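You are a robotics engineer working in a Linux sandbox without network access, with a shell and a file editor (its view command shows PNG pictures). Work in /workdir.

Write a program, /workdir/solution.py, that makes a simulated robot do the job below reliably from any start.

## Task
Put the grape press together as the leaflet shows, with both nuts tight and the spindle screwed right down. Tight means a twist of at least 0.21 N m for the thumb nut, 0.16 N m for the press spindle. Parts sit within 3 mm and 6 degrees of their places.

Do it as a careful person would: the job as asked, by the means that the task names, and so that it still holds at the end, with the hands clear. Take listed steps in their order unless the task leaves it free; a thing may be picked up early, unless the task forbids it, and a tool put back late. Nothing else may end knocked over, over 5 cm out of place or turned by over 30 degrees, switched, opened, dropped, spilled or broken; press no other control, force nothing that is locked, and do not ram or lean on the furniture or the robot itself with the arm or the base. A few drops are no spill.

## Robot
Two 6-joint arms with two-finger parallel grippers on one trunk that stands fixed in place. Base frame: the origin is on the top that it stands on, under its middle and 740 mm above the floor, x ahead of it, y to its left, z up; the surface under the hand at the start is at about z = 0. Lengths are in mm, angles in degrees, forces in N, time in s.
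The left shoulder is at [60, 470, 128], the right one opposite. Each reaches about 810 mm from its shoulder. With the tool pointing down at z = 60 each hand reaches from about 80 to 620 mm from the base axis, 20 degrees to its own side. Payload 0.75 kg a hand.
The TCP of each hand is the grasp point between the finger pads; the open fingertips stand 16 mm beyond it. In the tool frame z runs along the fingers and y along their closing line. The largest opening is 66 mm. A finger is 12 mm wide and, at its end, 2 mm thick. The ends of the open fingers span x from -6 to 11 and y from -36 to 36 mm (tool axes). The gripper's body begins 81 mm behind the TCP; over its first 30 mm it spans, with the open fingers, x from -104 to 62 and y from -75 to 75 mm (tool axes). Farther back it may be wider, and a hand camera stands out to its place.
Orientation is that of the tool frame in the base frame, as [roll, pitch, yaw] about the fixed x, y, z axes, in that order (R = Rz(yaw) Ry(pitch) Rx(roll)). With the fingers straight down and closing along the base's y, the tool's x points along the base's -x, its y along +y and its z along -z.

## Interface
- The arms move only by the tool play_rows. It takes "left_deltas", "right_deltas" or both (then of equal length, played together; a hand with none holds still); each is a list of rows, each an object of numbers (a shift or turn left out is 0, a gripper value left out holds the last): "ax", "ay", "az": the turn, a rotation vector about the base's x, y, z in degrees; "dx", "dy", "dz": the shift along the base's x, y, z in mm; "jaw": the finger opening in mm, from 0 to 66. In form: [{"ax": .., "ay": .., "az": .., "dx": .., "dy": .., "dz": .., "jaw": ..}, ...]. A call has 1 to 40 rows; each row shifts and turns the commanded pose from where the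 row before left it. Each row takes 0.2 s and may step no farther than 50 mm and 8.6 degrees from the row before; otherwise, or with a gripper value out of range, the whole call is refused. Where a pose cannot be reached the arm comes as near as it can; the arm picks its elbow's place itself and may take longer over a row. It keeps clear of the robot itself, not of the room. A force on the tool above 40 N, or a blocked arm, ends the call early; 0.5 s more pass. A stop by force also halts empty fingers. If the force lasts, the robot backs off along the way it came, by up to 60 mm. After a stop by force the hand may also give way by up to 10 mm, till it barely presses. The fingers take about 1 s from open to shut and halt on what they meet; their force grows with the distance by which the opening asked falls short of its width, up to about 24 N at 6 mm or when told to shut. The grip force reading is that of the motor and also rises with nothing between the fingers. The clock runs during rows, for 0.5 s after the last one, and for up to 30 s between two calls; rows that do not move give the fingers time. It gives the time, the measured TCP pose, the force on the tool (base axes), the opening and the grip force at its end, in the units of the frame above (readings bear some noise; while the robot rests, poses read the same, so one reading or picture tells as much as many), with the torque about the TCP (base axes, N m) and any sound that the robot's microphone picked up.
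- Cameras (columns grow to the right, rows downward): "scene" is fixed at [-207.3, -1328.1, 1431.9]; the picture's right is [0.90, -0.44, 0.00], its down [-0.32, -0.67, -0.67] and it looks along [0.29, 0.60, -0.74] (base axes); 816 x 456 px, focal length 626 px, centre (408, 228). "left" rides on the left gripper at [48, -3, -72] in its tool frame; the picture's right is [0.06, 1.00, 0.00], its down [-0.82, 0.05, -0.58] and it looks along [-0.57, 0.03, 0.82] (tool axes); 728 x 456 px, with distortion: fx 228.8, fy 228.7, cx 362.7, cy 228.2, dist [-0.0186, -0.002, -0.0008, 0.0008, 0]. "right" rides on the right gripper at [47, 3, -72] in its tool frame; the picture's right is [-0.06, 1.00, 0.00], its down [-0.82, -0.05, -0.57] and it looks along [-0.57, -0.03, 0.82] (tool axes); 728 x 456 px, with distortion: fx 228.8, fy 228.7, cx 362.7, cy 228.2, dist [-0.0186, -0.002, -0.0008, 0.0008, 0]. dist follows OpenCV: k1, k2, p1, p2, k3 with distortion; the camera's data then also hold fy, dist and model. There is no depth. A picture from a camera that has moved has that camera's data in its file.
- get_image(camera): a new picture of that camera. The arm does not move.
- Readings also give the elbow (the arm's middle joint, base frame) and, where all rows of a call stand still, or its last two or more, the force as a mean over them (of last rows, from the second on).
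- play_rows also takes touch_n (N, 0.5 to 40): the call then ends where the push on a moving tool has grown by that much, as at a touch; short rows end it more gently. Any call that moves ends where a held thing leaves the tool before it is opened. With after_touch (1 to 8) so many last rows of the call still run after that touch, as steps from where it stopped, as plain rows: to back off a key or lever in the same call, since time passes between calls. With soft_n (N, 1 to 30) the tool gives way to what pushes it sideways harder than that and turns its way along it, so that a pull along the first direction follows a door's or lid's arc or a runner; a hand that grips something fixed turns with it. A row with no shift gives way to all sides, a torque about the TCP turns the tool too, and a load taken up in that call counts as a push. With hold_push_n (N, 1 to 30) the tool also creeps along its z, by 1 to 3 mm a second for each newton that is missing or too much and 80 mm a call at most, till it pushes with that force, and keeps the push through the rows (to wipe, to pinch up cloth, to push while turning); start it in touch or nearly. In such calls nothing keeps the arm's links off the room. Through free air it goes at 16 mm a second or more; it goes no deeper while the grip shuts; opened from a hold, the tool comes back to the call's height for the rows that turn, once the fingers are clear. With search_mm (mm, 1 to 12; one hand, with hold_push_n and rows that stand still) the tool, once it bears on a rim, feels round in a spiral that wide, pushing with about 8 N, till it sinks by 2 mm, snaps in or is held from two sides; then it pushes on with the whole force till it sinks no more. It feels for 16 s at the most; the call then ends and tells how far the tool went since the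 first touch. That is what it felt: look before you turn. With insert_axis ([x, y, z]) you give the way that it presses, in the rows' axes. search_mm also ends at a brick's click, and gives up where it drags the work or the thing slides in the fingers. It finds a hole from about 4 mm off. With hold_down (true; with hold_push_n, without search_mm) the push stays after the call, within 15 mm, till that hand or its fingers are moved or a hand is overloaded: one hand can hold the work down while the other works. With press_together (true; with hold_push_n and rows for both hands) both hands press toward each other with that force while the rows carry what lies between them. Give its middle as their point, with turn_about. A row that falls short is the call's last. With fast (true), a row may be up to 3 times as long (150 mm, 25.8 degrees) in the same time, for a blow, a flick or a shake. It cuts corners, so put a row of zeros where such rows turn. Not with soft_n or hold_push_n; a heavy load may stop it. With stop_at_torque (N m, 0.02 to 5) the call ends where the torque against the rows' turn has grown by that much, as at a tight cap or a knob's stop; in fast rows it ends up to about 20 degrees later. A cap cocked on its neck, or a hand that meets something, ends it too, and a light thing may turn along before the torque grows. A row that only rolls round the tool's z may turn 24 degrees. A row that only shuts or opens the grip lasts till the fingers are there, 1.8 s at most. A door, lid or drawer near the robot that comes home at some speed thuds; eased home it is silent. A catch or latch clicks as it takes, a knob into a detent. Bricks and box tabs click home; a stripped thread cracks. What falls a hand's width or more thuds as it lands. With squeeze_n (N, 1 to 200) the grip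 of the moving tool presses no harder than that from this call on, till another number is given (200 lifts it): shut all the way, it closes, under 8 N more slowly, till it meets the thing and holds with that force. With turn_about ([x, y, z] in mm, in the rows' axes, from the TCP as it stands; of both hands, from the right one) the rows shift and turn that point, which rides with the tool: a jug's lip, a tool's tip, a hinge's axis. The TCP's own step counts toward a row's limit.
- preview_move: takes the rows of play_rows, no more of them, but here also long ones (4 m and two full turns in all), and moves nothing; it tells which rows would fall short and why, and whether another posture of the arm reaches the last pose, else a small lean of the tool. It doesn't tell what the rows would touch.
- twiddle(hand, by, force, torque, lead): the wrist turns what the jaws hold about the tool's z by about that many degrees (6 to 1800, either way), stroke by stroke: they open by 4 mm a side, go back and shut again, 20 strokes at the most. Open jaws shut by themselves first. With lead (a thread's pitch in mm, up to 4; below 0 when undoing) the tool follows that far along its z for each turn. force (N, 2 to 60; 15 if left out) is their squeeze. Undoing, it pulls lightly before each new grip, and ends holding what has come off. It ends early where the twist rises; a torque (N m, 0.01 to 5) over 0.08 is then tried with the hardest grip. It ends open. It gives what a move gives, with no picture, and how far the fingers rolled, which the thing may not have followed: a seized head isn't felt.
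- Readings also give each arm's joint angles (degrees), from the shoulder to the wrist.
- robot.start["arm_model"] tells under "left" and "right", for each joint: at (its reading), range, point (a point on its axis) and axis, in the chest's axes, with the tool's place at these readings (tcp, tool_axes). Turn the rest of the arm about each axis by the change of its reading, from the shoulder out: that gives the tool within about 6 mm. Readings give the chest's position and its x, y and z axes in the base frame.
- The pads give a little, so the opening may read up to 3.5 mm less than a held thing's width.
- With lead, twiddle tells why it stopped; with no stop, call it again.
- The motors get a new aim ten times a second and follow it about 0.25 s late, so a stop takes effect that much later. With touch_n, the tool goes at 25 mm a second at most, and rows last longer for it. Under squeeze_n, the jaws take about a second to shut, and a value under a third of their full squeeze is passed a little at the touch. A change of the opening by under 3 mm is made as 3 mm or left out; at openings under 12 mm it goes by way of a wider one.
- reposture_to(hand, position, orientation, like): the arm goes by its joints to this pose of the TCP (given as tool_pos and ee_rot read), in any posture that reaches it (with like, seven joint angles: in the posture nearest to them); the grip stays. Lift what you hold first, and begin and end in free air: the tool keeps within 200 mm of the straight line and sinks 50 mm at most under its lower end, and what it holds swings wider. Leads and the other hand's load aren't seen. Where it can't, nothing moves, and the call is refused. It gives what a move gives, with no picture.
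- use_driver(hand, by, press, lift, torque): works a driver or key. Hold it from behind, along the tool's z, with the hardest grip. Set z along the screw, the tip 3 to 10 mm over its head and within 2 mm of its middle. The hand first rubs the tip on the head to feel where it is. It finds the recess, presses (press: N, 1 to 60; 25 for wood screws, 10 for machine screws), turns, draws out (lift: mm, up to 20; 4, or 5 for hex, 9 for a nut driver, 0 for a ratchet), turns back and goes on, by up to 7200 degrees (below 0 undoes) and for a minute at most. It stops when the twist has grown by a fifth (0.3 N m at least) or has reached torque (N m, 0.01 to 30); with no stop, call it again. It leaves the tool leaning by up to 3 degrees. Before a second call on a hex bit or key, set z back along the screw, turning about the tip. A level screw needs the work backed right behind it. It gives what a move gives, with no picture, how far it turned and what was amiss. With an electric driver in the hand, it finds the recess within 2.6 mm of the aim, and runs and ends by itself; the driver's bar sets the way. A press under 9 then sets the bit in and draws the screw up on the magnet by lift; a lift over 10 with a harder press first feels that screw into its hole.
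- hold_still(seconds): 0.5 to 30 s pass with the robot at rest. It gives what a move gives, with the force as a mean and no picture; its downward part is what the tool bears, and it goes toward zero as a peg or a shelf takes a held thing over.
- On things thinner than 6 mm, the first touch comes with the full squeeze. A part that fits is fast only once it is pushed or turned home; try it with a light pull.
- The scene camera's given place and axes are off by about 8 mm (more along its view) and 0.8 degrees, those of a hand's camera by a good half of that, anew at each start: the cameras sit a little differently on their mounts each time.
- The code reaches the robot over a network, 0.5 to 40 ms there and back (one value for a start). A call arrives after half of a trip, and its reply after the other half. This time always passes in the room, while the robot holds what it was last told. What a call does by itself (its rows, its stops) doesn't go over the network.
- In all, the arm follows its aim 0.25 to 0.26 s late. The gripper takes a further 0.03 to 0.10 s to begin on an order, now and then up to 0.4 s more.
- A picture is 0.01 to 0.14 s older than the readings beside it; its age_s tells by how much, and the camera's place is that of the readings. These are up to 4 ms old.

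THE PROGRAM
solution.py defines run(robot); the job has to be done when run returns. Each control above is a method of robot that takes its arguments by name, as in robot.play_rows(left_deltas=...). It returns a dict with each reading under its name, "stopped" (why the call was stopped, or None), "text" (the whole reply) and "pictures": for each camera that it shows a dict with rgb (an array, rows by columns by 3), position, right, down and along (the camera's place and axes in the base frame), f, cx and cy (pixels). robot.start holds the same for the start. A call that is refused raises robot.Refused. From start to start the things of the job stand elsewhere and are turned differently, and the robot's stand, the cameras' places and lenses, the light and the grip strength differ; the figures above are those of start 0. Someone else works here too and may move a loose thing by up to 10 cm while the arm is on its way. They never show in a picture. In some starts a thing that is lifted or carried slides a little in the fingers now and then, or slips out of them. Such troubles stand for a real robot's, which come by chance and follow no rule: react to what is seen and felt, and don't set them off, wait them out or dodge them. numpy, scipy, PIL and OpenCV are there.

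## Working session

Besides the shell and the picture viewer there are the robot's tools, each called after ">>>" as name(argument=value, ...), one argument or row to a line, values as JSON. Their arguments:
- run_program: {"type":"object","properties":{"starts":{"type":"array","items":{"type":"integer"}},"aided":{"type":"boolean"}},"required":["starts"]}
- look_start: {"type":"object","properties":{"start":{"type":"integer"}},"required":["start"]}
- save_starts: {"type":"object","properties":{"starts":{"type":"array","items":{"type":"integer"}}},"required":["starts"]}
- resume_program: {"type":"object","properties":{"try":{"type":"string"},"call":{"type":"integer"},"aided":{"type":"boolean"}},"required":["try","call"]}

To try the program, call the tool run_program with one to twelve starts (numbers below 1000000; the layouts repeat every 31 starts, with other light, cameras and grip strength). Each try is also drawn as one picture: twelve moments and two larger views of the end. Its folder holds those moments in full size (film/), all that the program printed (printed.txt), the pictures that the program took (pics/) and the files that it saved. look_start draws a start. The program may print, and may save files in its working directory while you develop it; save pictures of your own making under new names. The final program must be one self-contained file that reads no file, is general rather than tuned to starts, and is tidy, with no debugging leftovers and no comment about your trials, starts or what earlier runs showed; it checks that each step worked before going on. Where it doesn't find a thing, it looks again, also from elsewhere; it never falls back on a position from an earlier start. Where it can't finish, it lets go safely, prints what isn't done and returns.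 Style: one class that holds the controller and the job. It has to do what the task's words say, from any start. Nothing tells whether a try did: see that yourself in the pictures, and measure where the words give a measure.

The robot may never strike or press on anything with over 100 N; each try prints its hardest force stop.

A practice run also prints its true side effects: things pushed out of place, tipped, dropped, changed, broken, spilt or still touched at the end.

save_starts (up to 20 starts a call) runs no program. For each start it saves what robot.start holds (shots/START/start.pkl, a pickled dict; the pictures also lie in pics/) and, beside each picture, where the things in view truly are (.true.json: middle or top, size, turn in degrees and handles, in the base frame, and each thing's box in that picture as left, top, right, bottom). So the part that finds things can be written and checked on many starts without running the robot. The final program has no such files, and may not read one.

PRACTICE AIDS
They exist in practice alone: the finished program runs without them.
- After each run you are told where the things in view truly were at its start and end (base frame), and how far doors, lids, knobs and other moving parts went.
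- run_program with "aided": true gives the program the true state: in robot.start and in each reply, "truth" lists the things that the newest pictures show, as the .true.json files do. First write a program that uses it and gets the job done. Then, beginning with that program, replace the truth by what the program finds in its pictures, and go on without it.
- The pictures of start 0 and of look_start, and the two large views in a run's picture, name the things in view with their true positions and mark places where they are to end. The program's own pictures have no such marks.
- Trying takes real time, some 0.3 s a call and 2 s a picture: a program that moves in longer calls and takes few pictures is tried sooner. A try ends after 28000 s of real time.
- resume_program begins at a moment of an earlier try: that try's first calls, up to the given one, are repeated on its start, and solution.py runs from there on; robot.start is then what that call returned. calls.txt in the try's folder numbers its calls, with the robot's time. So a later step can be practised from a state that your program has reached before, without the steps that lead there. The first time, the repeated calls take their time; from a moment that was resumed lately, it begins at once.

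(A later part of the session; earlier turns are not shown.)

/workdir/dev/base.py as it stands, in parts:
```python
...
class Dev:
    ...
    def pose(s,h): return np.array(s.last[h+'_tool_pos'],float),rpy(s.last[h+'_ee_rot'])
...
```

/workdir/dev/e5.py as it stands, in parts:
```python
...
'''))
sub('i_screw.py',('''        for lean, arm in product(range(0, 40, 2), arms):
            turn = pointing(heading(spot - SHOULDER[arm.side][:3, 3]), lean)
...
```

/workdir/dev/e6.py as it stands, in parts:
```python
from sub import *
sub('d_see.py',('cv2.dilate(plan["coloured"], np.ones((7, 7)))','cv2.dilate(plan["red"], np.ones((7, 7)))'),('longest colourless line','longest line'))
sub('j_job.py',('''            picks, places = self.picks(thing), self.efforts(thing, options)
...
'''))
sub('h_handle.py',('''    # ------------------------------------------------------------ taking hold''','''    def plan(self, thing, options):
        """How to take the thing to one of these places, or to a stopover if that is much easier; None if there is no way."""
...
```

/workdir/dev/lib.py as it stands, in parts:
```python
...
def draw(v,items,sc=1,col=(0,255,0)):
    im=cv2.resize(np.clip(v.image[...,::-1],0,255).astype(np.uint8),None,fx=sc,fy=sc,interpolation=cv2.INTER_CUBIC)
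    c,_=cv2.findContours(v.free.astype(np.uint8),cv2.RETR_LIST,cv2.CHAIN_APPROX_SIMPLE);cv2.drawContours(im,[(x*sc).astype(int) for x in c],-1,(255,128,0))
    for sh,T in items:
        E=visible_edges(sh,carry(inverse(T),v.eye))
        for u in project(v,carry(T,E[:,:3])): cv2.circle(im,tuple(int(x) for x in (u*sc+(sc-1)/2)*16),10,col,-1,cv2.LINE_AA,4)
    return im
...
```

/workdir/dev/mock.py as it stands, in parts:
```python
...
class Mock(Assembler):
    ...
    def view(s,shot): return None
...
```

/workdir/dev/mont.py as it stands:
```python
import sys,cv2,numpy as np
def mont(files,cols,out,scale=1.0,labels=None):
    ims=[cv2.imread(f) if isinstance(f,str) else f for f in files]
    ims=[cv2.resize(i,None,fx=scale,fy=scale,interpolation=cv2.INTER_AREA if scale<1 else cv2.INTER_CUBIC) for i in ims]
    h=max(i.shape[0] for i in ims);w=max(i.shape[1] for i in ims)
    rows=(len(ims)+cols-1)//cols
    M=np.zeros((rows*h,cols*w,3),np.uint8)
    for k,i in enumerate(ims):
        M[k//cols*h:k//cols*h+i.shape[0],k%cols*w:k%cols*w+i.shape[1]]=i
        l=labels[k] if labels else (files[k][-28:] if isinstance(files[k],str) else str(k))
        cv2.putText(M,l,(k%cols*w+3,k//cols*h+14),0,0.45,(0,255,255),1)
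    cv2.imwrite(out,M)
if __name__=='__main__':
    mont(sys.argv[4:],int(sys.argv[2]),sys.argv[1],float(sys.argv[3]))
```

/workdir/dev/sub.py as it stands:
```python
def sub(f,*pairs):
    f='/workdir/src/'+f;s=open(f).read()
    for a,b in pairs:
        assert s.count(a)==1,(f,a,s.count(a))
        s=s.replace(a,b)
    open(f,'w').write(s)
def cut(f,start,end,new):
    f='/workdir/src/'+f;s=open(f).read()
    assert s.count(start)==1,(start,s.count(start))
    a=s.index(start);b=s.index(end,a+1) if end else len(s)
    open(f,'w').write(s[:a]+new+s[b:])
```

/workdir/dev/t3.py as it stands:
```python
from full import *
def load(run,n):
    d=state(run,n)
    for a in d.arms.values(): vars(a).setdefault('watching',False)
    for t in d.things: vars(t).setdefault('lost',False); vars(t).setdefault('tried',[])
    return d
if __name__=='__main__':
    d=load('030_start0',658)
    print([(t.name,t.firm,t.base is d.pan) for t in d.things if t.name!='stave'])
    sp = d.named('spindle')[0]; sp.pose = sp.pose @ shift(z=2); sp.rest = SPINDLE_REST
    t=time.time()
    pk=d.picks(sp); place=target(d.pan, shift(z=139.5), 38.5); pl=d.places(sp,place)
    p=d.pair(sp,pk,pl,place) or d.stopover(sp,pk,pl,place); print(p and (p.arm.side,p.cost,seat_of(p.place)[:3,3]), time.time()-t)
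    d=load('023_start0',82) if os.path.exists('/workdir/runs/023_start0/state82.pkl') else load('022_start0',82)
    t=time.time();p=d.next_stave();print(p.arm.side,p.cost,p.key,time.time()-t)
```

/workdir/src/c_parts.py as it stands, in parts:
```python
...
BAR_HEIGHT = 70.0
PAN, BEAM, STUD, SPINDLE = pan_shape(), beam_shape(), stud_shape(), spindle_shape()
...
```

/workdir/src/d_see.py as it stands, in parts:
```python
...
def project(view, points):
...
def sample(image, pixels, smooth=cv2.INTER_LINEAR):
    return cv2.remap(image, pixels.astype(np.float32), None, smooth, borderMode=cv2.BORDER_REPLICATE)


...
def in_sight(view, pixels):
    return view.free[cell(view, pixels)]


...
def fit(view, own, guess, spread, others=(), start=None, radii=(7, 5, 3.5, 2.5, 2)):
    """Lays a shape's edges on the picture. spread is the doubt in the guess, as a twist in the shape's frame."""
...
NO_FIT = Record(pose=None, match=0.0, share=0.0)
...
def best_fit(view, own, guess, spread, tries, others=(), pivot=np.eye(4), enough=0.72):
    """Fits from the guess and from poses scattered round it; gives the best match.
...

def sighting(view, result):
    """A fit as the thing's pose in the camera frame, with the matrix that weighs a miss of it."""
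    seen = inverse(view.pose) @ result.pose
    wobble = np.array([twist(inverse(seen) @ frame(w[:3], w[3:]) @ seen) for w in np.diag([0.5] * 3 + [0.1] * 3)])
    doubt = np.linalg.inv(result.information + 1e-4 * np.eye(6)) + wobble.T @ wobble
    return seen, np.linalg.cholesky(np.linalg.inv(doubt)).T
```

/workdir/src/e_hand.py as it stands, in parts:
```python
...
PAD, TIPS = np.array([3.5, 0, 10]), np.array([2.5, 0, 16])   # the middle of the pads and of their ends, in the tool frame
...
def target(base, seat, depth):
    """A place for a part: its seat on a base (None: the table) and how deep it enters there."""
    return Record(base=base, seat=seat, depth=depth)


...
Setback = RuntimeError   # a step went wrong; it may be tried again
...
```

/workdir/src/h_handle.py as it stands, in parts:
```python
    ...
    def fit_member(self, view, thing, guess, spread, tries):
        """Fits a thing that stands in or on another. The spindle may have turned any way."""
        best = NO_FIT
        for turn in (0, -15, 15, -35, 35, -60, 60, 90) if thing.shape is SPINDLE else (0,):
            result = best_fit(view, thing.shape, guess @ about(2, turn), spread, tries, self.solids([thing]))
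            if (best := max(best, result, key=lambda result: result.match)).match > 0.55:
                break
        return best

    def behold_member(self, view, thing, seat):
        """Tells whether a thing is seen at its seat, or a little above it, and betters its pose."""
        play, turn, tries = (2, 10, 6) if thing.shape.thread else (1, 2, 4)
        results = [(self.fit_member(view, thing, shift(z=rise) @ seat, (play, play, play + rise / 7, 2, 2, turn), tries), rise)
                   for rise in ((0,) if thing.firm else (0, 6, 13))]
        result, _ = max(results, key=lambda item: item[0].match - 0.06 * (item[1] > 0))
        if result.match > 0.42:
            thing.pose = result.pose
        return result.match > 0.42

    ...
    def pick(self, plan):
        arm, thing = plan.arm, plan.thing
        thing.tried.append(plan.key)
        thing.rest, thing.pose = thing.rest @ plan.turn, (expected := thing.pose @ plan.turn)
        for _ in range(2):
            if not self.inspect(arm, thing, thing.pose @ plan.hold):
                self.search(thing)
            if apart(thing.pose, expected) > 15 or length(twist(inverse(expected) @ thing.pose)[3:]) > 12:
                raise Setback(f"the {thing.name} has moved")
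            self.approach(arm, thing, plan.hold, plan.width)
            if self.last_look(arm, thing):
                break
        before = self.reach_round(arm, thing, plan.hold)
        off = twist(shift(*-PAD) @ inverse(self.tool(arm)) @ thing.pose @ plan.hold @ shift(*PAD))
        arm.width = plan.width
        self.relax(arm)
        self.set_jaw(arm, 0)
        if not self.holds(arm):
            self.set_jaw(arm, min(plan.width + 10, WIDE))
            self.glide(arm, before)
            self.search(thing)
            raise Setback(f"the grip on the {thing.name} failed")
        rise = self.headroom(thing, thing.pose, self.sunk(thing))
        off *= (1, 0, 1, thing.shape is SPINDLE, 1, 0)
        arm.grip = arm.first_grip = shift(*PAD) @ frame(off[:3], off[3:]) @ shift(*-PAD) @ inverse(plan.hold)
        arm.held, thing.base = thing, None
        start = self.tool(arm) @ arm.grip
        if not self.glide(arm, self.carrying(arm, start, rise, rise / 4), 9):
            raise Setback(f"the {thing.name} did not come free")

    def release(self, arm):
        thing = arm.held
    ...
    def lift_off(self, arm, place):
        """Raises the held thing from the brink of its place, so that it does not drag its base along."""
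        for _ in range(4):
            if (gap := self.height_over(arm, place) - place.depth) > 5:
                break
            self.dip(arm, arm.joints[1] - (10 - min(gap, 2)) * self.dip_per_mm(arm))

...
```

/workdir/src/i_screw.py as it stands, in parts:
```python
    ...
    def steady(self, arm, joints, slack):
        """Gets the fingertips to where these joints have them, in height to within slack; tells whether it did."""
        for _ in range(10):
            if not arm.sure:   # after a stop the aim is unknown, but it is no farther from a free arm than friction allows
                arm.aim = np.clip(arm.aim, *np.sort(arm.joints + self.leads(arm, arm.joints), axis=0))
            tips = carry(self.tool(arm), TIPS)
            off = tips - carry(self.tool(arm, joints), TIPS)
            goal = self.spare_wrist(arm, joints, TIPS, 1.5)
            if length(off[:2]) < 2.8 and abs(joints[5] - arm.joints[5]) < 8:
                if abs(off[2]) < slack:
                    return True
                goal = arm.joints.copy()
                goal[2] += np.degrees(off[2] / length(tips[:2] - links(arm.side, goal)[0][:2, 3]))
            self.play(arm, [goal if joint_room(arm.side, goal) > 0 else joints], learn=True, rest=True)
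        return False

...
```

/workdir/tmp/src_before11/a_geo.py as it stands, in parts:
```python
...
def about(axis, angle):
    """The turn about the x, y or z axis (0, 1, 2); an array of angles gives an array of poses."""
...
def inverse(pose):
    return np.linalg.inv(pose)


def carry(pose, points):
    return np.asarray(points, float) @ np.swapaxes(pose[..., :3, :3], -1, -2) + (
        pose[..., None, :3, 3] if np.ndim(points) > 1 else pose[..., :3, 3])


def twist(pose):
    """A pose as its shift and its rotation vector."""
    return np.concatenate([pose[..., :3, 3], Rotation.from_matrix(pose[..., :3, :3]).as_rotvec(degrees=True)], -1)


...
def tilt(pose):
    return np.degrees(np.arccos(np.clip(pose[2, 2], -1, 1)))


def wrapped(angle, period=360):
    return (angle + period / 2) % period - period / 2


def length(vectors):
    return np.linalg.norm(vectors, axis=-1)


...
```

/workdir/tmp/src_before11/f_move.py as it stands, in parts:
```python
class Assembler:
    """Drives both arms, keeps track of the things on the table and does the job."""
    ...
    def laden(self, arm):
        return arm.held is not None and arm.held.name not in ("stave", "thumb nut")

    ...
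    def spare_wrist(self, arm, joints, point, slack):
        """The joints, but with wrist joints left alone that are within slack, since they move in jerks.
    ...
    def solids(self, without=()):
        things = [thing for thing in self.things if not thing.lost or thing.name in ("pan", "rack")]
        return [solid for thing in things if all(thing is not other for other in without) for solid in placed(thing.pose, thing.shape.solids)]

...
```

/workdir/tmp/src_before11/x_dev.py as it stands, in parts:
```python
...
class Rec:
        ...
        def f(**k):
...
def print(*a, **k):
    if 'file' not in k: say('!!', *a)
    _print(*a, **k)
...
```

```bash
cd /workdir/dev; cat full.py; cat sh.py; ./lg 043_start9 'SPINDLE|gauge|spindle' 200 | tail -70
```

```text
import sys,pickle,glob,time,io,os
os.chdir('/workdir/tmp')
src=''.join(open(f).read() for f in sorted(glob.glob('/workdir/src/[a-j]_*.py')))
exec(compile(src,'src','exec'))
_lib=open('/workdir/dev/lib.py').read(); sys.path.insert(0,'/workdir/dev'); exec(_lib[_lib.index('from mont'):])
SHAPES={k:v for k,v in globals().items() if isinstance(v,Record) and hasattr(v,'solids')}
class Up(pickle.Unpickler):
    def persistent_load(s,k): return SHAPES[k]
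def state(run,n):
    d=Assembler.__new__(Assembler); vars(d).update(Up(open(glob.glob(f'/workdir/runs/{run}*/state{n}.pkl')[0],'rb')).load()); return d
"""sh.py run scale x0 y0 x1 y1 n... : pictures with fits"""
from lib import *
R=Run(sys.argv[1]);sc=int(sys.argv[2]);x0,y0,x1,y1=map(int,sys.argv[3:7]);ims=[]
for n in sys.argv[7:]:
    if n[0]=='s': ims.append(cv2.resize(cv2.imread(f'{R.dir}/scene{n[1:]}.png')[90:90+(y1-y0)//2,300:300+(x1-x0)//2],None,fx=2*sc,fy=2*sc,interpolation=cv2.INTER_CUBIC))
    elif n[0]=='r': ims.append(cv2.resize(cv2.imread(f'{R.dir}/v{n[1:]}.png')[y0:y1,x0:x1],None,fx=sc,fy=sc,interpolation=cv2.INTER_CUBIC))
    else: ims.append(R.show(int(n),sc)[y0*sc:y1*sc,x0*sc:x1*sc])
c=min(len(ims),max(1,1900//((x1-x0)*sc)))
mont(ims,c,'/workdir/tmp/a.png',1,sys.argv[7:])
```

```bash
cd /workdir/dev; cat lg; cat lib.py; ls ../runs | tail -14; grep -n -E 'SPINDLE|gauge|spindle' ../runs/043_start9/log.txt | cut -c1-170 | tail -60
```

```text
#!/bin/bash
# lg run [from-regex] : condensed log
f=$(ls -d /workdir/runs/$1* | head -1)/log.txt
sed -n "/${2:-.}/,\$p" $f | grep -v "^    fit\|'oak stave'\|grape press pan\|^  File\|^    [ ~^a-z]*(.*)$\|~~" | sed "s/lead \[.*//; s/'name': //; s/'centre': //; s/'foot_top_z': //; s/\.0\([],]\)/\1/g" | cut -c1-${3:-170}
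import sys,pickle,glob,time
src=''.join(open(f).read() for f in sorted(glob.glob('/workdir/src/[a-d]_*.py')))
exec(compile(src,'src','exec'))
from mont import mont
np.set_printoptions(linewidth=200,suppress=True,precision=2)
def reading(r,h):
    T=frame(r[h+'_tool_pos']);T[:3,:3]=Rotation.from_euler('xyz',r[h+'_ee_rot'],degrees=True).as_matrix();return T
def campose(p):
    T=frame(p['position']);T[:3,:3]=Rotation.from_matrix(np.c_[p['right'],p['down'],p['along']]).as_matrix();return T
def shots(f):
    L=pickle.load(open(f,'rb'));S=[];last=None
    for e in L:
        n,k,r=e[:3]
        if n=='get_image':
            h=k['camera']
            if h=='scene' or last is None: S.append(None);continue
            p=r['pictures'][h];T=reading(last,h)
            S.append(Record(side=h,pic=p,q=solve(h,T),gap=last[h+'_finger_gap'],mount=inverse(T)@campose(p),truth=r.get('truth',[])))
        elif 'left_tool_pos' in r: last=r
    return S
def view(s,cal,mount=None):
    T=true_links(s.side,s.q,cal)[2]
    return make_view(s.pic,T@(s.mount if mount is None else mount)@frame(cal[15:18],cal[18:]),T,s.gap)
def draw(v,items,sc=1,col=(0,255,0)):
    im=cv2.resize(np.clip(v.image[...,::-1],0,255).astype(np.uint8),None,fx=sc,fy=sc,interpolation=cv2.INTER_CUBIC)
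    c,_=cv2.findContours(v.free.astype(np.uint8),cv2.RETR_LIST,cv2.CHAIN_APPROX_SIMPLE);cv2.drawContours(im,[(x*sc).astype(int) for x in c],-1,(255,128,0))
    for sh,T in items:
        E=visible_edges(sh,carry(inverse(T),v.eye))
        for u in project(v,carry(T,E[:,:3])): cv2.circle(im,tuple(int(x) for x in (u*sc+(sc-1)/2)*16),10,col,-1,cv2.LINE_AA,4)
    return im
def ground(v,u,z):
    p=cv2.undistortPoints(np.array([[u]],float),np.array([[v.focal[0],0,v.centre[0]],[0,v.focal[1],v.centre[1]],[0,0,1]]),np.array(v.lens,float))[0,0]
    d=v.pose[:3,:3]@[*p,1];return v.eye+d*(z-v.eye[2])/d[2]
class Run:
    def __init__(s,name):
        s.dir=glob.glob(f'/workdir/runs/{name}*')[0]; s.meta,s.fits=pickle.load(open(s.dir+'/meta.pkl','rb'))
    def view(s,n):
        m=s.meta[n]; p=dict(m['pic'],rgb=cv2.imread(f'{s.dir}/v{n}.png')[...,::-1]); v=make_view(p,m['camera'],m['tool'],m['gap']); v.tool=m['tool']; v.grip=m['grip']; v.n=n; return v
    def show(s,n,sc=1,only=None):
        v=s.view(n); items=[(globals()[f[2]] if f[1] is None else shape([],[f[1]]),f[4]) for f in s.fits if f[0]==n and (only is None or f[2]==only)]
        return draw(v,items,sc)
041_start12
041_start7
042_start3
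042_start4
042_start43
042_start6
043_start10
043_start11
043_start3
043_start4
043_start43
043_start5
043_start8
043_start9
1138:    fit 870 SPINDLE 0.30/1.00 d [-0.6 -0.2 -1.8 -1.1 -1.1 -1.9] at [ 290.6 -154.1  150. ]
1139:    fit 870 SPINDLE 0.32/0.94 d [ 1.3 -0.4  2.1  0.1 -1.3 -1.3] at [ 291.8 -155.   153.9]
1140:    fit 870 SPINDLE 0.35/1.00 d [-1.8 -0.2 -4.9  0.2 -0.5 -1.9] at [ 289.1 -155.8  146.9]
1142:    fit 873 SPINDLE 0.46/0.96 d [ 0.2 -0.2 -0.6 -0.2 -0.   3.5] at [ 290.  -155.9  139. ]
1143:    fit 873 SPINDLE 0.44/0.90 d [ 0.3 -0.3 -0.2 -0.   0.   3.1] at [ 289.9 -155.9  139.5]
1144:    fit 873 SPINDLE 0.47/0.96 d [ 0.2 -0.5 -0.4 -0.2 -0.  -1.3] at [ 289.9 -156.1  139.3]
1145:    fit 873 SPINDLE 0.49/0.78 d [ 0.4  0.1 -0.6 -0.  -0.1  2.3] at [ 290.2 -156.   139.1]
1146:    fit 873 SPINDLE 0.42/0.96 d [ 0.  -0.4 -0.3 -0.1  0.1  1.3] at [ 289.9 -156.   139.4]
1147:    fit 873 SPINDLE 0.43/0.83 d [ 0.5 -0.1  0.2 -0.1 -0.   2.6] at [ 289.7 -156.   139.8]
1148:    fit 873 SPINDLE 0.47/0.84 d [-0.2 -0.2 -0.2  0.1  0.1  0.7] at [ 289.9 -155.8  139.4]
1149:    fit 873 SPINDLE 0.50/0.77 d [-0.2 -0.2 -0.2  0.1 -0.  -0.9] at [ 290.  -155.8  139.5]
1150:873   gauge [  0.   -0.  139.3] change [ 0.7 -1.   0.7 89. ]
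1152:!! Setback: the fingers did not get round the spindle.
1156:== on spindle call 888 t=1556 cpu=299
1160:    fit 891 SPINDLE 0.44/1.00 d [ 1.4  0.8 -0.9  0.4 -0.5 -0.1] at [ 291.2 -153.6  137.8]
1161:    fit 891 SPINDLE 0.40/1.00 d [ 1.4  1.1  0.1  0.6 -0.7 -1. ] at [ 291.4 -153.5  138.8]
1162:    fit 891 SPINDLE 0.42/1.00 d [ 1.5  0.5 -0.8  0.3 -0.6  0. ] at [ 291.  -153.6  138. ]
1163:    fit 891 SPINDLE 0.41/0.96 d [ 0.4 -0.4  0.2 -0.5 -0.1  2.4] at [ 290.8 -155.3  138.9]
1164:    fit 891 SPINDLE 0.41/1.00 d [ 1.8 -0.5 -0.9 -0.2 -0.8 -0.3] at [ 291.6 -153.5  137.8]
1165:    fit 891 SPINDLE 0.49/0.91 d [-0.2  1.1 -0.3  0.3  0.2 -2.6] at [ 290.7 -153.9  138.5]
1166:    fit 891 SPINDLE 0.37/1.00 d [ 1.5 -0.9 -0.6 -0.4 -0.7  2.9] at [ 291.3 -153.5  138.2]
1167:    fit 891 SPINDLE 0.59/0.94 d [ 1.  -1.3 -0.9 -0.4 -0.6 -5.1] at [ 291.  -153.4  137.9]
1168:    fit 891 SPINDLE 0.39/1.00 d [ 1.3  0.8 -2.8  0.4 -0.6  0.4] at [ 291.1 -153.6  142. ]
1169:    fit 891 SPINDLE 0.40/1.00 d [ 1.3  1.6 -3.7  0.9 -0.7 -0.6] at [ 291.2 -153.1  141. ]
1170:    fit 891 SPINDLE 0.39/1.00 d [ 1.8  0.5 -4.3  0.3 -0.9 -2. ] at [ 291.3 -153.3  140.5]
1171:    fit 891 SPINDLE 0.39/0.96 d [ 0.6 -0.  -3.6 -0.3 -0.3  1.6] at [ 291.  -155.1  141.1]
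1172:    fit 891 SPINDLE 0.38/1.00 d [ 1.7 -0.3 -3.1 -0.2 -0.9  0.2] at [ 291.4 -153.5  141.6]
1173:    fit 891 SPINDLE 0.41/0.91 d [ 0.1  1.4 -4.   0.7 -0.  -1.1] at [ 291.1 -153.8  140.8]
1174:    fit 891 SPINDLE 0.30/1.00 d [ 1.4 -0.4 -2.  -0.1 -0.7 -0.2] at [ 290.7 -153.6  142.7]
1175:    fit 891 SPINDLE 0.44/0.92 d [ 0.9 -0.9 -3.8 -0.4 -0.5 -0.1] at [ 290.7 -153.7  140.9]
1176:    fit 891 SPINDLE 0.33/1.00 d [ 1.3  0.4 -1.3  0.  -0.5  0.4] at [ 291.3 -153.9  150.5]
1177:    fit 891 SPINDLE 0.32/1.00 d [ 1.4  0.8 -1.7  0.1 -0.6  2.8] at [ 291.5 -153.8  150.1]
1178:    fit 891 SPINDLE 0.32/1.00 d [ 1.7 -0.1 -1.3 -0.2 -0.7  1.6] at [ 291.6 -153.8  150.5]
1179:    fit 891 SPINDLE 0.31/0.93 d [ 1.   1.5 -1.2  0.7 -0.5  0.6] at [ 291.5 -153.5  150.5]
1180:    fit 891 SPINDLE 0.32/1.00 d [ 1.6 -0.2 -6.2 -0.2 -0.7  2.4] at [ 291.2 -153.7  145.6]
1181:    fit 891 SPINDLE 0.38/0.91 d [-0.1  1.1 -8.9  0.4  0.  -2.1] at [ 290.8 -154.   142.8]
1182:    fit 891 SPINDLE 0.28/1.00 d [ 1.2 -1.4 -2.1 -0.8 -0.4  0.8] at [ 291.8 -153.8  149.6]
1183:    fit 891 SPINDLE 0.38/0.91 d [ 0.5 -1.4 -1.6 -0.6 -0.   2.6] at [ 291.3 -153.9  150.1]
1185:    fit 895 SPINDLE 0.50/0.76 d [-0.6 -0.5 -0.1 -0.2  0.1  1.3] at [ 290.  -155.8  139.2]
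1186:    fit 895 SPINDLE 0.51/0.76 d [-0.8 -0.5  0.6 -0.   0.1 -0. ] at [ 289.7 -155.8  139.9]
1187:    fit 895 SPINDLE 0.47/0.80 d [-0.8 -0.2  0.4 -0.1  0.1  2.9] at [ 289.9 -155.8  139.6]
1188:    fit 895 SPINDLE 0.46/0.84 d [-0.4 -0.9  0.2 -0.3  0.1  1.1] at [ 289.8 -155.9  139.5]
1189:    fit 895 SPINDLE 0.47/0.76 d [-1.   0.2  0.7  0.   0.1  4.3] at [ 289.7 -155.9  140. ]
1190:    fit 895 SPINDLE 0.40/0.96 d [ 0.1 -1.2  1.1 -0.2 -0.2 -1.2] at [ 289.8 -156.2  140.4]
1191:    fit 895 SPINDLE 0.52/0.83 d [-0.8  0.6  0.7  0.   0.1  6.3] at [ 289.7 -155.9  140. ]
1192:    fit 895 SPINDLE 0.47/0.96 d [-0.5  0.9  0.5  0.1  0.1 -2.1] at [ 289.8 -156.   139.8]
1193:895   gauge [ -0.   0. 140.] change [-1.1 -0.5  1.2 66.3]
1198:    fit 906 SPINDLE 0.47/0.96 d [ 0.  -0.5 -1.2  0.1  0.1  0.9] at [ 291.  -155.8  136.8]
1199:    fit 906 SPINDLE 0.43/0.96 d [ 0.2 -0.2 -1.5  0.   0.2 -1.3] at [ 290.9 -155.6  136.5]
1200:    fit 906 SPINDLE 0.63/0.96 d [-0.2  0.2 -2.   0.3  0.3  4.9] at [ 290.4 -155.7  136. ]
1201:906   gauge [  0.   -0.  135.8] change [ 0.5 -0.4 -1.8 19.9]
1206:    fit 919 SPINDLE 0.59/0.96 d [ 0.3 -0.3  0.5 -0.  -0.3 -1.3] at [ 290.7 -155.4  133.3]
1207:919   gauge [  0.   -0.  133.2] change [-0.5  0.   0.5 -1.2]
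1212:    fit 929 SPINDLE 0.60/0.96 d [-0.   0.   0.1  0.2  0.5 -0.9] at [ 290.1 -155.6  130.7]
1213:929   gauge [  0.   -0.  130.3] change [-0.5  0.3  0.3 -1. ]
1218:    fit 939 SPINDLE 0.63/0.96 d [ 0.2 -0.1  0.9 -0.1 -0.4 -1.3] at [ 290.2 -155.7  128.5]
1219:939   gauge [  0.   -0.  128.2] change [-0.1  0.1  0.8 -1.2]
1223:    fit 944 SPINDLE 0.62/0.96 d [-0.2  0.1  1.2  0.   0.   0.1] at [ 290.5 -155.9  128.7]
1224:944   gauge [  0.   -0.  128.9] change [-0.4  0.   0.8 -0.1]
1227:== spindle call 950 t=1785 cpu=319
```

```bash
cd /workdir/dev; cat > t40.py <<'EOF'
from t3 import *
R=Run('043_start9')
ims=[]
for n in (873,895,906,919):
    v=R.view(n); f=max([f for f in R.fits if f[0]==n and f[2]=='SPINDLE'],key=lambda f:f[5])
    c=project(v,carry(f[4],(0,0,70))).astype(int)
    im=draw(v,[(SPINDLE,f[4])],2)
    x0=max(0,c[0]-110);y0=max(0,c[1]-130)
    ims.append(im[2*y0:2*(y0+280),2*x0:2*(x0+220)])
mont(ims,4,'/workdir/tmp/a.png',1,['873','895','906','919'])
EOF
python t40.py
```

```text
(no output)
```

View /workdir/tmp/a.png

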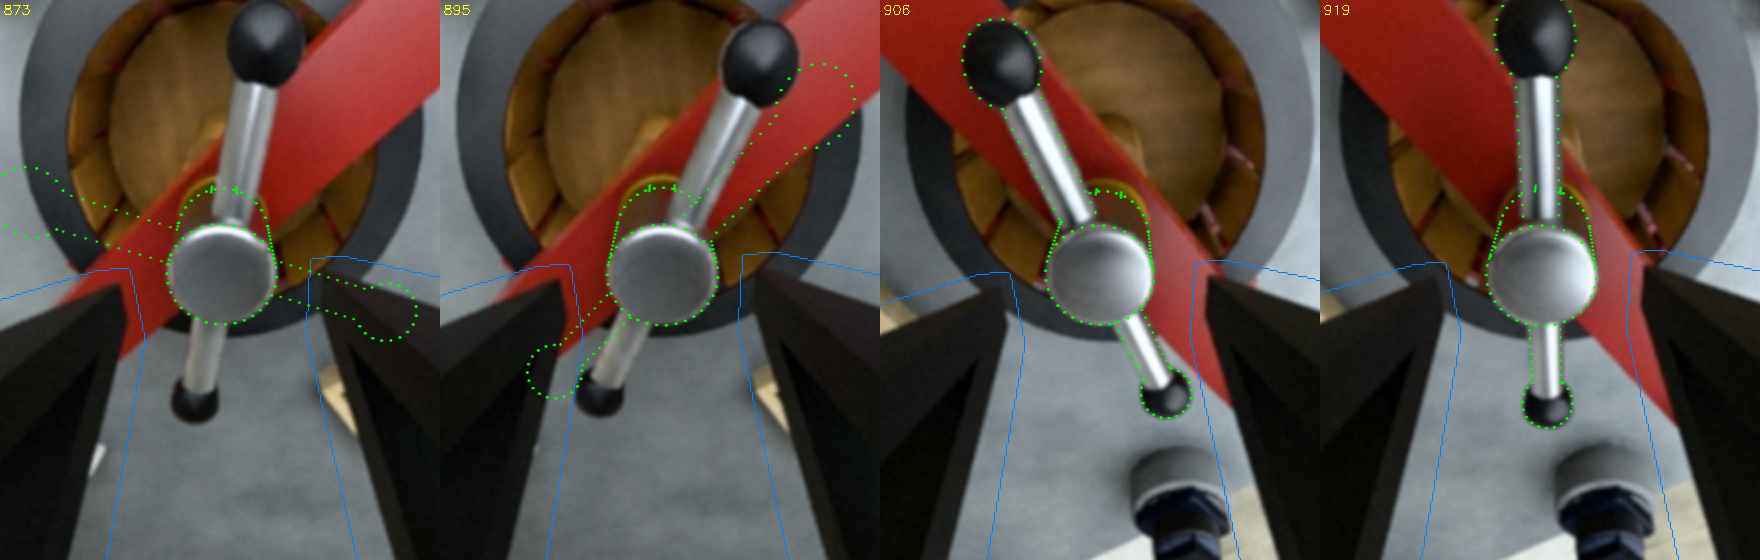

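```bash
cd /workdir/dev; cat > t41.py <<'EOF'
from t3 import *
def bar_scores(view, pose):
    turns = np.arange(-90, 90, 2)
    spots = [(x, side * y, BAR_HEIGHT) for y in (22, 28, 34, 45, 48, 51) for x in (-2, 2) for side in (-1, 1)]
    pixels = project(view, carry(pose @ about(2, turns), spots))
    colour, seen = np.log(sample(view.image, pixels) + 8), in_sight(view, pixels)
    bar = (colour.min(2) * seen)[:, :12].sum(1) / seen[:, :12].sum(1).clip(1)
    knobs = ((colour.max(2) * seen)[:, 12:].sum(1) + 5) / (seen[:, 12:].sum(1) + 1)
    return turns, bar - knobs
out=[]
for run in ['041_start7','042_start6','042_start43','043_start3','043_start4','043_start43','043_start9','043_start11','043_start10','043_start5']:
    R=Run(run)
    ns=sorted({f[0] for f in R.fits if f[2]=='SPINDLE' and 120<f[4][2,3]<160 and tilt(f[4])<6 and R.meta[f[0]]['grip'] is None})
    for n in ns:
        v=R.view(n); f=[f for f in R.fits if f[0]==n and f[2]=='SPINDLE'][0]
        t,s=bar_scores(v,f[4])
        dense=[fit(v,SPINDLE,f[4]@about(2,a),(2,2,3,.7,.7,10)) for a in range(-90,90,4)]
        b=max(dense,key=lambda r:r.match); true=twist(inverse(f[4])@b.pose)[5]
        k=s.argmax(); far=np.abs(wrapped(t-t[k],180))>20
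        r=best_fit(v,SPINDLE,f[6]@about(2,twist(inverse(f[6])@f[4])[5]+t[k]),(2,2,3,.7,.7,10),6)
        print(run,n,f'dist {length(v.eye-f[4][:3,3]):.0f} first {f[5]:.2f} dense {b.match:.2f} at {true:.0f} | colour {t[k]} {s[k]:.2f} next {s[far].max():.2f} fit {r.match:.2f} err {wrapped(twist(inverse(b.pose)@r.pose)[5],180):.0f}', '<<<'*bool(abs(wrapped(t[k]-true,180))>8))
EOF
OMP_NUM_THREADS=1 python t41.py
```

```text
041_start7 961 dist 295 first 0.73 dense 0.74 at 0 | colour 4 0.73 next -0.76 fit 0.73 err -0 
041_start7 963 dist 224 first 0.55 dense 0.65 at 7 | colour 10 0.85 next -0.76 fit 0.63 err -0 
041_start7 969 dist 183 first 0.64 dense 0.72 at 1 | colour 6 0.95 next -0.27 fit 0.63 err 1 
041_start7 971 dist 181 first 0.64 dense 0.62 at 0 | colour 4 0.72 next -0.23 fit 0.63 err 0 
041_start7 981 dist 178 first 0.54 dense 0.66 at -12 | colour -10 0.85 next -0.36 fit 0.65 err 0 
041_start7 991 dist 179 first 0.50 dense 0.64 at -15 | colour -12 0.82 next -0.46 fit 0.65 err 0 
041_start7 1001 dist 179 first 0.47 dense 0.67 at -30 | colour -32 0.76 next -0.43 fit 0.67 err -0 
041_start7 1012 dist 205 first 0.52 dense 0.68 at -31 | colour -28 0.83 next -0.84 fit 0.68 err 0 
041_start7 1039 dist 232 first 0.45 dense 0.65 at -31 | colour -26 0.89 next -1.03 fit 0.62 err 1 
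041_start7 1042 dist 177 first 0.58 dense 0.67 at -28 | colour -22 1.02 next -0.33 fit 0.65 err 4 
041_start7 1044 dist 185 first 0.49 dense 0.65 at -28 | colour -26 0.81 next -0.68 fit 0.65 err 0 
041_start7 1050 dist 189 first 0.51 dense 0.67 at -31 | colour -28 0.81 next -0.72 fit 0.66 err 0 
042_start6 866 dist 243 first 0.63 dense 0.57 at 0 | colour -4 0.94 next 0.02 fit 0.57 err -1 
042_start6 868 dist 233 first 0.61 dense 0.62 at 0 | colour 4 0.87 next -0.80 fit 0.62 err -0 
042_start6 871 dist 188 first 0.61 dense 0.62 at 0 | colour 4 0.96 next -0.59 fit 0.62 err 0 
042_start6 873 dist 185 first 0.61 dense 0.61 at -0 | colour 4 0.95 next -0.60 fit 0.62 err 0 
042_start6 883 dist 182 first 0.56 dense 0.58 at -0 | colour 0 1.04 next -0.41 fit 0.57 err 0 
042_start6 893 dist 181 first 0.58 dense 0.57 at 0 | colour 0 1.01 next -0.39 fit 0.56 err -0 
042_start6 903 dist 182 first 0.58 dense 0.59 at 0 | colour 2 0.96 next -0.47 fit 0.58 err -0 
042_start6 915 dist 183 first 0.64 dense 0.65 at 0 | colour 2 1.04 next -0.48 fit 0.64 err -0 
042_start6 920 dist 194 first 0.66 dense 0.65 at -0 | colour 4 0.94 next -0.73 fit 0.66 err 0 
043_start3 845 dist 241 first 0.79 dense 0.72 at -0 | colour -6 1.05 next 0.25 fit 0.71 err -0 
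043_start3 848 dist 220 first 0.62 dense 0.61 at -0 | colour 0 0.86 next -1.00 fit 0.62 err 0 
043_start3 853 dist 188 first 0.62 dense 0.61 at -0 | colour -2 1.09 next -0.58 fit 0.61 err 0 
043_start3 864 dist 179 first 0.49 dense 0.50 at -0 | colour 4 0.74 next -0.61 fit 0.49 err 0 
043_start3 874 dist 178 first 0.57 dense 0.58 at -0 | colour 0 0.71 next -0.57 fit 0.57 err 0 
043_start3 884 dist 179 first 0.55 dense 0.57 at 0 | colour -4 0.63 next -0.60 fit 0.54 err -1 
043_start3 894 dist 179 first 0.57 dense 0.58 at -0 | colour -4 0.66 next -0.60 fit 0.54 err -1 
043_start3 899 dist 191 first 0.58 dense 0.59 at -0 | colour -4 0.79 next -0.74 fit 0.57 err -0 
043_start4 1270 dist 188 first 0.60 dense 0.58 at -2 | colour 4 0.71 next 0.29 fit 0.57 err 2 
043_start4 1272 dist 209 first 0.63 dense 0.62 at 0 | colour -4 0.50 next -0.74 fit 0.60 err -0 
043_start4 1275 dist 169 first 0.50 dense 0.49 at -69 | colour -4 0.60 next -0.16 fit 0.40 err 68 <<<
043_start4 1281 dist 184 first 0.32 dense 0.50 at 35 | colour 30 0.57 next -0.58 fit 0.37 err -2 
043_start4 1287 dist 210 first 0.43 dense 0.52 at 34 | colour 36 0.92 next -0.56 fit 0.48 err 0 
043_start4 1292 dist 167 first 0.27 dense 0.44 at 32 | colour 30 0.84 next -0.09 fit 0.45 err 0 
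043_start4 1300 dist 182 first 0.52 dense 0.57 at -5 | colour -4 1.01 next -0.12 fit 0.56 err 0 
043_start4 1321 dist 173 first 0.40 dense 0.53 at -14 | colour -20 1.06 next -0.02 fit 0.48 err -1 
043_start4 1334 dist 208 first 0.43 dense 0.55 at -38 | colour -38 0.99 next -0.70 fit 0.52 err 1 
043_start4 1341 dist 167 first 0.47 dense 0.56 at -41 | colour -40 1.06 next -0.18 fit 0.54 err -0 
043_start4 1350 dist 209 first 0.49 dense 0.57 at -33 | colour -32 0.98 next -0.81 fit 0.57 err -0 
043_start4 1355 dist 171 first 0.51 dense 0.56 at -36 | colour -38 0.90 next -0.21 fit 0.56 err 0 
043_start4 1364 dist 215 first 0.46 dense 0.57 at 18 | colour 20 0.96 next -0.78 fit 0.56 err 0 
043_start4 1367 dist 171 first 0.49 dense 0.51 at 16 | colour 16 1.06 next -0.30 fit 0.48 err 0 
043_start4 1376 dist 215 first 0.57 dense 0.54 at 0 | colour 2 0.93 next -0.78 fit 0.55 err -0 
043_start4 1379 dist 171 first 0.52 dense 0.51 at 3 | colour 2 1.14 next -0.32 fit 0.46 err -3 
043_start43 883 dist 235 first 0.63 dense 0.58 at -0 | colour 6 0.98 next 0.24 fit 0.58 err -0 
043_start43 885 dist 218 first 0.60 dense 0.60 at 0 | colour 4 0.93 next -1.10 fit 0.58 err 0 
043_start43 890 dist 178 first 0.65 dense 0.63 at 0 | colour -4 0.97 next -0.48 fit 0.63 err -0 
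043_start43 901 dist 174 first 0.42 dense 0.63 at -8 | colour -6 1.02 next -0.50 fit 0.63 err 0 
043_start43 912 dist 173 first 0.43 dense 0.62 at 25 | colour 30 1.19 next -0.49 fit 0.53 err 1 
043_start43 923 dist 173 first 0.43 dense 0.63 at -39 | colour -38 0.93 next -0.78 fit 0.63 err 0 
043_start43 934 dist 175 first 0.64 dense 0.64 at 0 | colour 2 1.08 next -0.36 fit 0.63 err -0 
043_start43 942 dist 184 first 0.67 dense 0.66 at -0 | colour 4 1.06 next -0.64 fit 0.66 err 0 
043_start9 868 dist 206 first 0.60 dense 0.56 at -12 | colour -6 1.24 next 0.77 fit 0.55 err 12 
043_start9 870 dist 238 first 0.44 dense 0.52 at 3 | colour 6 1.05 next -0.81 fit 0.55 err 0 
043_start9 873 dist 188 first 0.46 dense 0.60 at 3 | colour 8 0.98 next -0.53 fit 0.46 err 3 
043_start9 891 dist 224 first 0.44 dense 0.60 at 85 | colour 88 1.09 next -0.93 fit 0.59 err -0 
043_start9 895 dist 186 first 0.50 dense 0.57 at 83 | colour 78 0.99 next -0.45 fit 0.57 err -0 
043_start9 906 dist 188 first 0.47 dense 0.63 at 19 | colour 24 1.19 next -0.14 fit 0.51 err 1 
043_start9 919 dist 186 first 0.59 dense 0.59 at 0 | colour 2 1.06 next -0.23 fit 0.59 err -0 
043_start9 929 dist 186 first 0.60 dense 0.60 at 0 | colour 2 1.05 next -0.19 fit 0.59 err -0 
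043_start9 939 dist 188 first 0.63 dense 0.63 at 0 | colour 2 1.07 next -0.25 fit 0.62 err -0 
043_start9 944 dist 188 first 0.62 dense 0.59 at -0 | colour 4 1.05 next -0.67 fit 0.60 err 0 
043_start11 840 dist 240 first 0.74 dense 0.69 at -0 | colour 6 1.30 next 0.06 fit 0.67 err 1 
043_start11 843 dist 217 first 0.58 dense 0.59 at 0 | colour 4 1.08 next -0.59 fit 0.59 err -0 
043_start11 848 dist 176 first 0.63 dense 0.63 at 0 | colour -2 0.97 next -0.42 fit 0.62 err 0 
043_start11 859 dist 171 first 0.43 dense 0.56 at -2 | colour -6 0.92 next -0.54 fit 0.56 err -0 
043_start11 870 dist 173 first 0.34 dense 0.50 at -39 | colour -44 1.24 next -0.56 fit 0.50 err 0 
043_start11 881 dist 171 first 0.56 dense 0.58 at 0 | colour -4 0.87 next -0.44 fit 0.58 err -0 
043_start11 891 dist 171 first 0.56 dense 0.59 at 0 | colour -4 0.97 next -0.48 fit 0.55 err -0 
043_start11 899 dist 184 first 0.62 dense 0.62 at -0 | colour -4 0.91 next -0.52 fit 0.61 err -0 
```

```bash
cd /workdir/dev; cat > t40.py <<'EOF'
from t3 import *
R=Run('043_start4')
ims=[]
for n in (1272,1275,1281,1292):
    v=R.view(n); f=[f for f in R.fits if f[0]==n and f[2]=='SPINDLE'][0]
    c=project(v,carry(f[4],(0,0,70))).astype(int)
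    im=draw(v,[(SPINDLE,f[4])],1)
    x0=max(0,c[0]-140);y0=max(0,c[1]-140)
    ims.append(im[y0:(y0+300),x0:(x0+280)])
mont(ims,4,'/workdir/tmp/a.png',1,['1272','1275','1281','1292'])
EOF
python t40.py; python sm.py 043_start4 | tail -4;  ./lg 043_start4 'on spindle call 127' | head -40
```

```text
 705 + 59 thumb  t=1187 cpu=241  [thumb l w30 t43 c5.9] L4 9.9 9.8 L3 9.5 9.4 L3 -0.2 -0.2 L1 0.6 0.6 -1.9
1198 +493 thumb  t=1915 cpu=315  stance right 28 g175.8 g174.5 g172.5 g171. g168.9 stop g168.1 !!the fingers did not get round the thumb nut. stance right 28 g168.1 g168.3 tw0.09 tw0.05 tw0.05 tw0.08 tw-0.05 tw0.16 tw0.24 tw0.31 g168.6 tw0.09 tw0.15 tw0.12 tw0.02 tw0.01 tw0.17 tw0.20 tw0.34 g168.5 tw0.07 tw0.01 tw0.06 tw0.08 tw0.07 tw0.14 tw0.22 tw0.31 g168.8 tw0.01 tw0.07 tw0.06 tw0.08 tw0.09 tw0.15 tw0.19 tw0.24 g168.5 tw0.09 tw0.10 tw-0.06 tw0.0
1270 + 72 spindle t=2062 cpu=375  [spind r w9 t24 c7.8] 1.8 -1.5 [spind r w9 t24 c2.5] !!the spindle has moved. [spind r w9 t1 c3.1] blind L3 42.3 42.4 L4 31.8 2.4 2.5
1382 +112 end    t=2359 cpu=465  stance right 18 g139.9 <1278 the force on the tool passed its limit> stop !!the spindle is not seen on its thread. stance left 20 g139.8 stop g138.6 stop g137.8 !!the fingers slid off the spindle. <1331 the held thing left the tool; the comma> stance left 18 g137.1 !!the fingers slid off the spindle. <1347 the held thing left the tool; the comma> stance left 18 g137. !!the fingers slid off the spindle. <1361 the hel
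== on spindle call 1270 t=2062 cpu=375
1270 stance right 18
1275   gauge [  0.    0.  139.9] change [ -0.3   1.9   0.6 -33.4]
1278 play_rows stopped in row 3 (right hand): the force on the tool passed its limit at 40 N (the reading | stops so far: 1, the hardest at 40 N stopped in row 3 (right h
1278   wind -111>-101 False twist -0.03 tips [ -5.    3.8 204.2] F [3.7, 5.3, 3.8] T [0, -0.02, -0.04] g 29.0
!! Setback: the spindle is not seen on its thread.
1281 RECOVER
== trouble call 1281 t=2100 cpu=391
== recovered call 1282 t=2100 cpu=391
== on spindle call 1282 t=2100 cpu=391
1282 stance left 20
1283 reposture_to  | stops so far: 1, the hardest at 40 N
1292   gauge [  0.    0.  139.8] change [-1.1  1.4  0.4 34.5]
1297 play_rows stopped in row 19 (left hand): the torque grew by the amount asked; the commanded pose is  | stops so far: 1, the hardest at 40 N stopped in row 19 (left h
1297   wind -75>51 False twist 0.07 tips [ -2.8  -3.2 204.4] F [-6.3, 8.6, -3.5] T [-0.14, 0, 0.05] g 28.7
1300   gauge [ -0.    0.  138.6] change [ 0.6  2.  -0.  -2.2]
1318 play_rows stopped in row 21 (left hand): the torque grew by the amount asked; the commanded pose is  | stops so far: 1, the hardest at 40 N stopped in row 21 (left h
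1318   wind -124>25 False twist 0.04 tips [  2.   -4.7 189. ] F [-2.3, 2.5, -2.4] T [-0.03, 0.23, -0.05] g 29.0
1321   gauge [ -0.   -0.  137.8] change [  0.7   0.4  -0.2 -13.7]
!! Setback: the fingers slid off the spindle.
1328 RECOVER
== trouble call 1328 t=2215 cpu=414
1331 play_rows stopped in row 6 (left hand): the held thing left the tool; the commanded pose is now the  | stops so far: 1, the hardest at 40 N stopped in row 6 (left ha
== recovered call 1331 t=2218 cpu=414
== on spindle call 1331 t=2218 cpu=414
1331 stance left 18
1332 reposture_to  | stops so far: 1, the hardest at 40 N
1341   gauge [ -0.   -0.  137.1] change [  0.8  -0.1   0.  -39.5]
!! Setback: the fingers slid off the spindle.
1344 RECOVER
== trouble call 1344 t=2253 cpu=426
1347 play_rows stopped in row 7 (left hand): the held thing left the tool; the commanded pose is now the  | stops so far: 1, the hardest at 40 N stopped in row 7 (left ha
== recovered call 1347 t=2257 cpu=427
== on spindle call 1347 t=2257 cpu=427
1347 stance left 18
1348 reposture_to  | stops so far: 1, the hardest at 40 N
1355   gauge [ -0.  -0. 137.] change [  1.1   0.8  -0.1 -33.3]
!! Setback: the fingers slid off the spindle.
1358 RECOVER
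== trouble call 1358 t=2287 cpu=437
```

View /workdir/tmp/a.png

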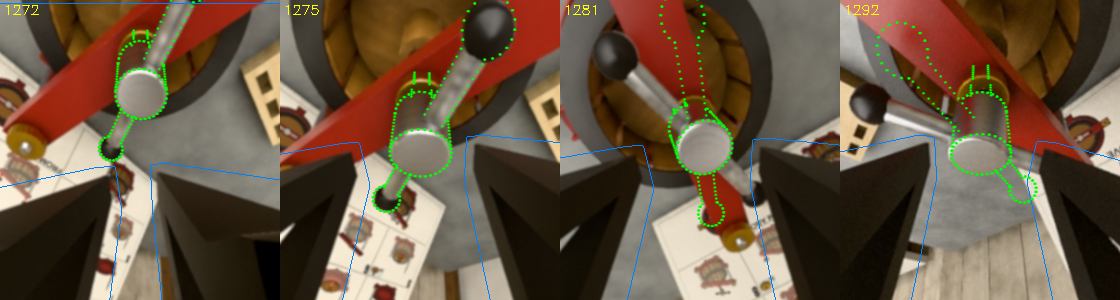

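```bash
cd /workdir/dev; cp -r ../src ../tmp/src_before12; python - <<'EOF'
from sub import *
sub('d_see.py',('''def sighting(view, result):''','''def bar_turn(view, pose):
    """The turn about its axis at which the spindle's bar looks brightest and its knobs darkest; None if no turn stands out."""
    turns = np.arange(-90, 90, 2)
    spots = [(x, side * y, BAR_HEIGHT) for y, x, side in product((22, 28, 34, 45, 48, 51), (-2, 2), (-1, 1))]
    pixels = project(view, carry(pose @ about(2, turns), spots))
    colour, seen = np.log(sample(view.image, pixels) + 8), in_sight(view, pixels)
    bar = (colour.min(2) * seen)[:, :12].sum(1) / seen[:, :12].sum(1).clip(1)
    knobs = ((colour.max(2) * seen)[:, 12:].sum(1) + 5) / (seen[:, 12:].sum(1) + 1)
    contrast = sum(np.roll(bar - knobs, k) for k in range(-2, 3)) / 5
    return turns[contrast.argmax()] if contrast.max() > 0.3 else None


def sighting(view, result):'''))
cut('h_handle.py','''        best = NO_FIT
        for turn in (0, -15''','''    def behold_member(''','''        result = best_fit(view, thing.shape, guess, spread, tries, self.solids([thing]))
        if thing.shape is SPINDLE and result is not NO_FIT and (turn := bar_turn(view, result.pose)) is not None:
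            if abs(turn) > 4:
                turn += twist(inverse(guess) @ result.pose)[5]
                result = best_fit(view, SPINDLE, guess @ about(2, turn), spread, tries, self.solids([thing]))
            result.match *= 1.25   # the knobs vouch for it
        return result

''')
sub('h_handle.py',('''            raise Setback(f"the {thing.name} did not come free")
''','''            raise Setback(f"the {thing.name} did not come free")
        self.lift_off(arm, target(None, start, rise + (5 if self.laden(arm) else -10)))
'''),('''"""Raises the held thing from the brink of its place, so that it does not drag its base along."""''','''"""Raises the held thing till it is clear over the brink of a place, so that it drags nothing along."""'''))
sub('i_screw.py',('''        for _ in range(10):
            if not arm.sure:''','''        for attempt in range(10):
            if not arm.sure:'''),('''            goal = self.spare_wrist(arm, joints, TIPS, 1.5)
''','''            if attempt > 2 and off[2] > slack + 5:   # the fingers stand on something
                break
            goal = self.spare_wrist(arm, joints, TIPS, 1.5)
'''))
EOF
cat sub.py; sed -n '/def fit_member/,/def behold_member/p' ../src/h_handle.py
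cat > t42.py <<'EOF'
from t3 import *
for run in ['041_start7','042_start6','043_start3','043_start4','043_start43','043_start9','043_start11']:
    R=Run(run); o=[]
    ns=sorted({f[0] for f in R.fits if f[2]=='SPINDLE' and 120<f[4][2,3]<160 and tilt(f[4])<6 and R.meta[f[0]]['grip'] is None})
    d=Assembler.__new__(Assembler); d.things=[]; th=Record(shape=SPINDLE)
    for n in ns:
        v=R.view(n); f=[f for f in R.fits if f[0]==n and f[2]=='SPINDLE'][0]
        rs=[d.fit_member(v,th,f[6]@about(2,a),(2,2,3,.7,.7,10),9) for a in (0,40,-70)]
        y=[twist(inverse(rs[0].pose)@r.pose)[5] for r in rs[1:]]
        o.append(f'{n}:{min(r.match for r in rs):.2f}/{np.abs(wrapped(np.array(y),180)).max():.0f}/{np.ptp([r.pose[2,3] for r in rs]):.1f}')
    print(run,' '.join(o))
EOF
OMP_NUM_THREADS=1 python t42.py
```

```text
def sub(f,*pairs):
    f='/workdir/src/'+f;s=open(f).read()
    for a,b in pairs:
        assert s.count(a)==1,(f,a,s.count(a))
        s=s.replace(a,b)
    open(f,'w').write(s)
def cut(f,start,end,new):
    f='/workdir/src/'+f;s=open(f).read()
    assert s.count(start)==1,(start,s.count(start))
    a=s.index(start);b=s.index(end,a+1) if end else len(s)
    open(f,'w').write(s[:a]+new+s[b:])
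    def fit_member(self, view, thing, guess, spread, tries):
        """Fits a thing that stands in or on another. The spindle may have turned any way."""
        result = best_fit(view, thing.shape, guess, spread, tries, self.solids([thing]))
        if thing.shape is SPINDLE and result is not NO_FIT and (turn := bar_turn(view, result.pose)) is not None:
            if abs(turn) > 4:
                turn += twist(inverse(guess) @ result.pose)[5]
                result = best_fit(view, SPINDLE, guess @ about(2, turn), spread, tries, self.solids([thing]))
            result.match *= 1.25   # the knobs vouch for it
        return result

    def behold_member(self, view, thing, seat):
041_start7 961:0.91/0/0.1 963:0.78/0/0.3 969:0.89/0/0.1 971:0.77/0/0.0 981:0.81/0/0.1 991:0.79/0/0.4 1001:0.81/0/0.0 1012:0.86/0/0.0 1039:0.82/0/0.1 1042:0.83/0/0.0 1044:0.82/0/0.0 1050:0.83/0/0.0
042_start6 866:0.71/0/0.0 868:0.77/0/0.1 871:0.78/0/0.0 873:0.78/0/0.0 883:0.71/0/0.2 893:0.69/0/0.4 903:0.70/0/0.0 915:0.79/0/0.0 920:0.82/0/0.0
043_start3 845:0.89/0/0.1 848:0.78/0/0.1 853:0.77/0/0.0 864:0.61/0/0.2 874:0.70/0/0.1 884:0.68/0/0.0 894:0.71/0/0.0 899:0.72/0/0.1
043_start4 1270:0.71/8/0.0 1272:0.74/0/0.1 1275:0.55/0/0.4 1281:0.40/1/1.3 1287:0.52/2/0.3 1292:0.55/1/0.6 1300:0.71/0/0.1 1321:0.64/1/0.8 1334:0.65/0/0.0 1341:0.69/5/0.1 1350:0.71/0/0.0 1355:0.68/0/0.0 1364:0.69/0/0.2 1367:0.60/0/0.0 1376:0.68/0/0.1 1379:0.59/0/0.0
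043_start43 883:0.72/0/0.1 885:0.73/0/0.1 890:0.79/0/0.0 901:0.79/0/0.1 912:0.77/0/0.1 923:0.78/0/0.0 934:0.79/0/0.0 942:0.82/0/0.0
043_start9 868:0.68/0/0.0 870:0.68/0/0.1 873:0.55/3/0.5 891:0.74/0/0.1 895:0.73/0/0.0 906:0.77/0/0.0 919:0.74/0/0.0 929:0.75/0/0.0 939:0.76/0/0.0 944:0.75/0/0.0
043_start11 840:0.84/0/0.0 843:0.73/0/0.1 848:0.77/0/0.0 859:0.68/0/0.1 870:0.63/0/0.1 881:0.71/0/0.1 891:0.71/0/0.0 899:0.76/0/0.0
```

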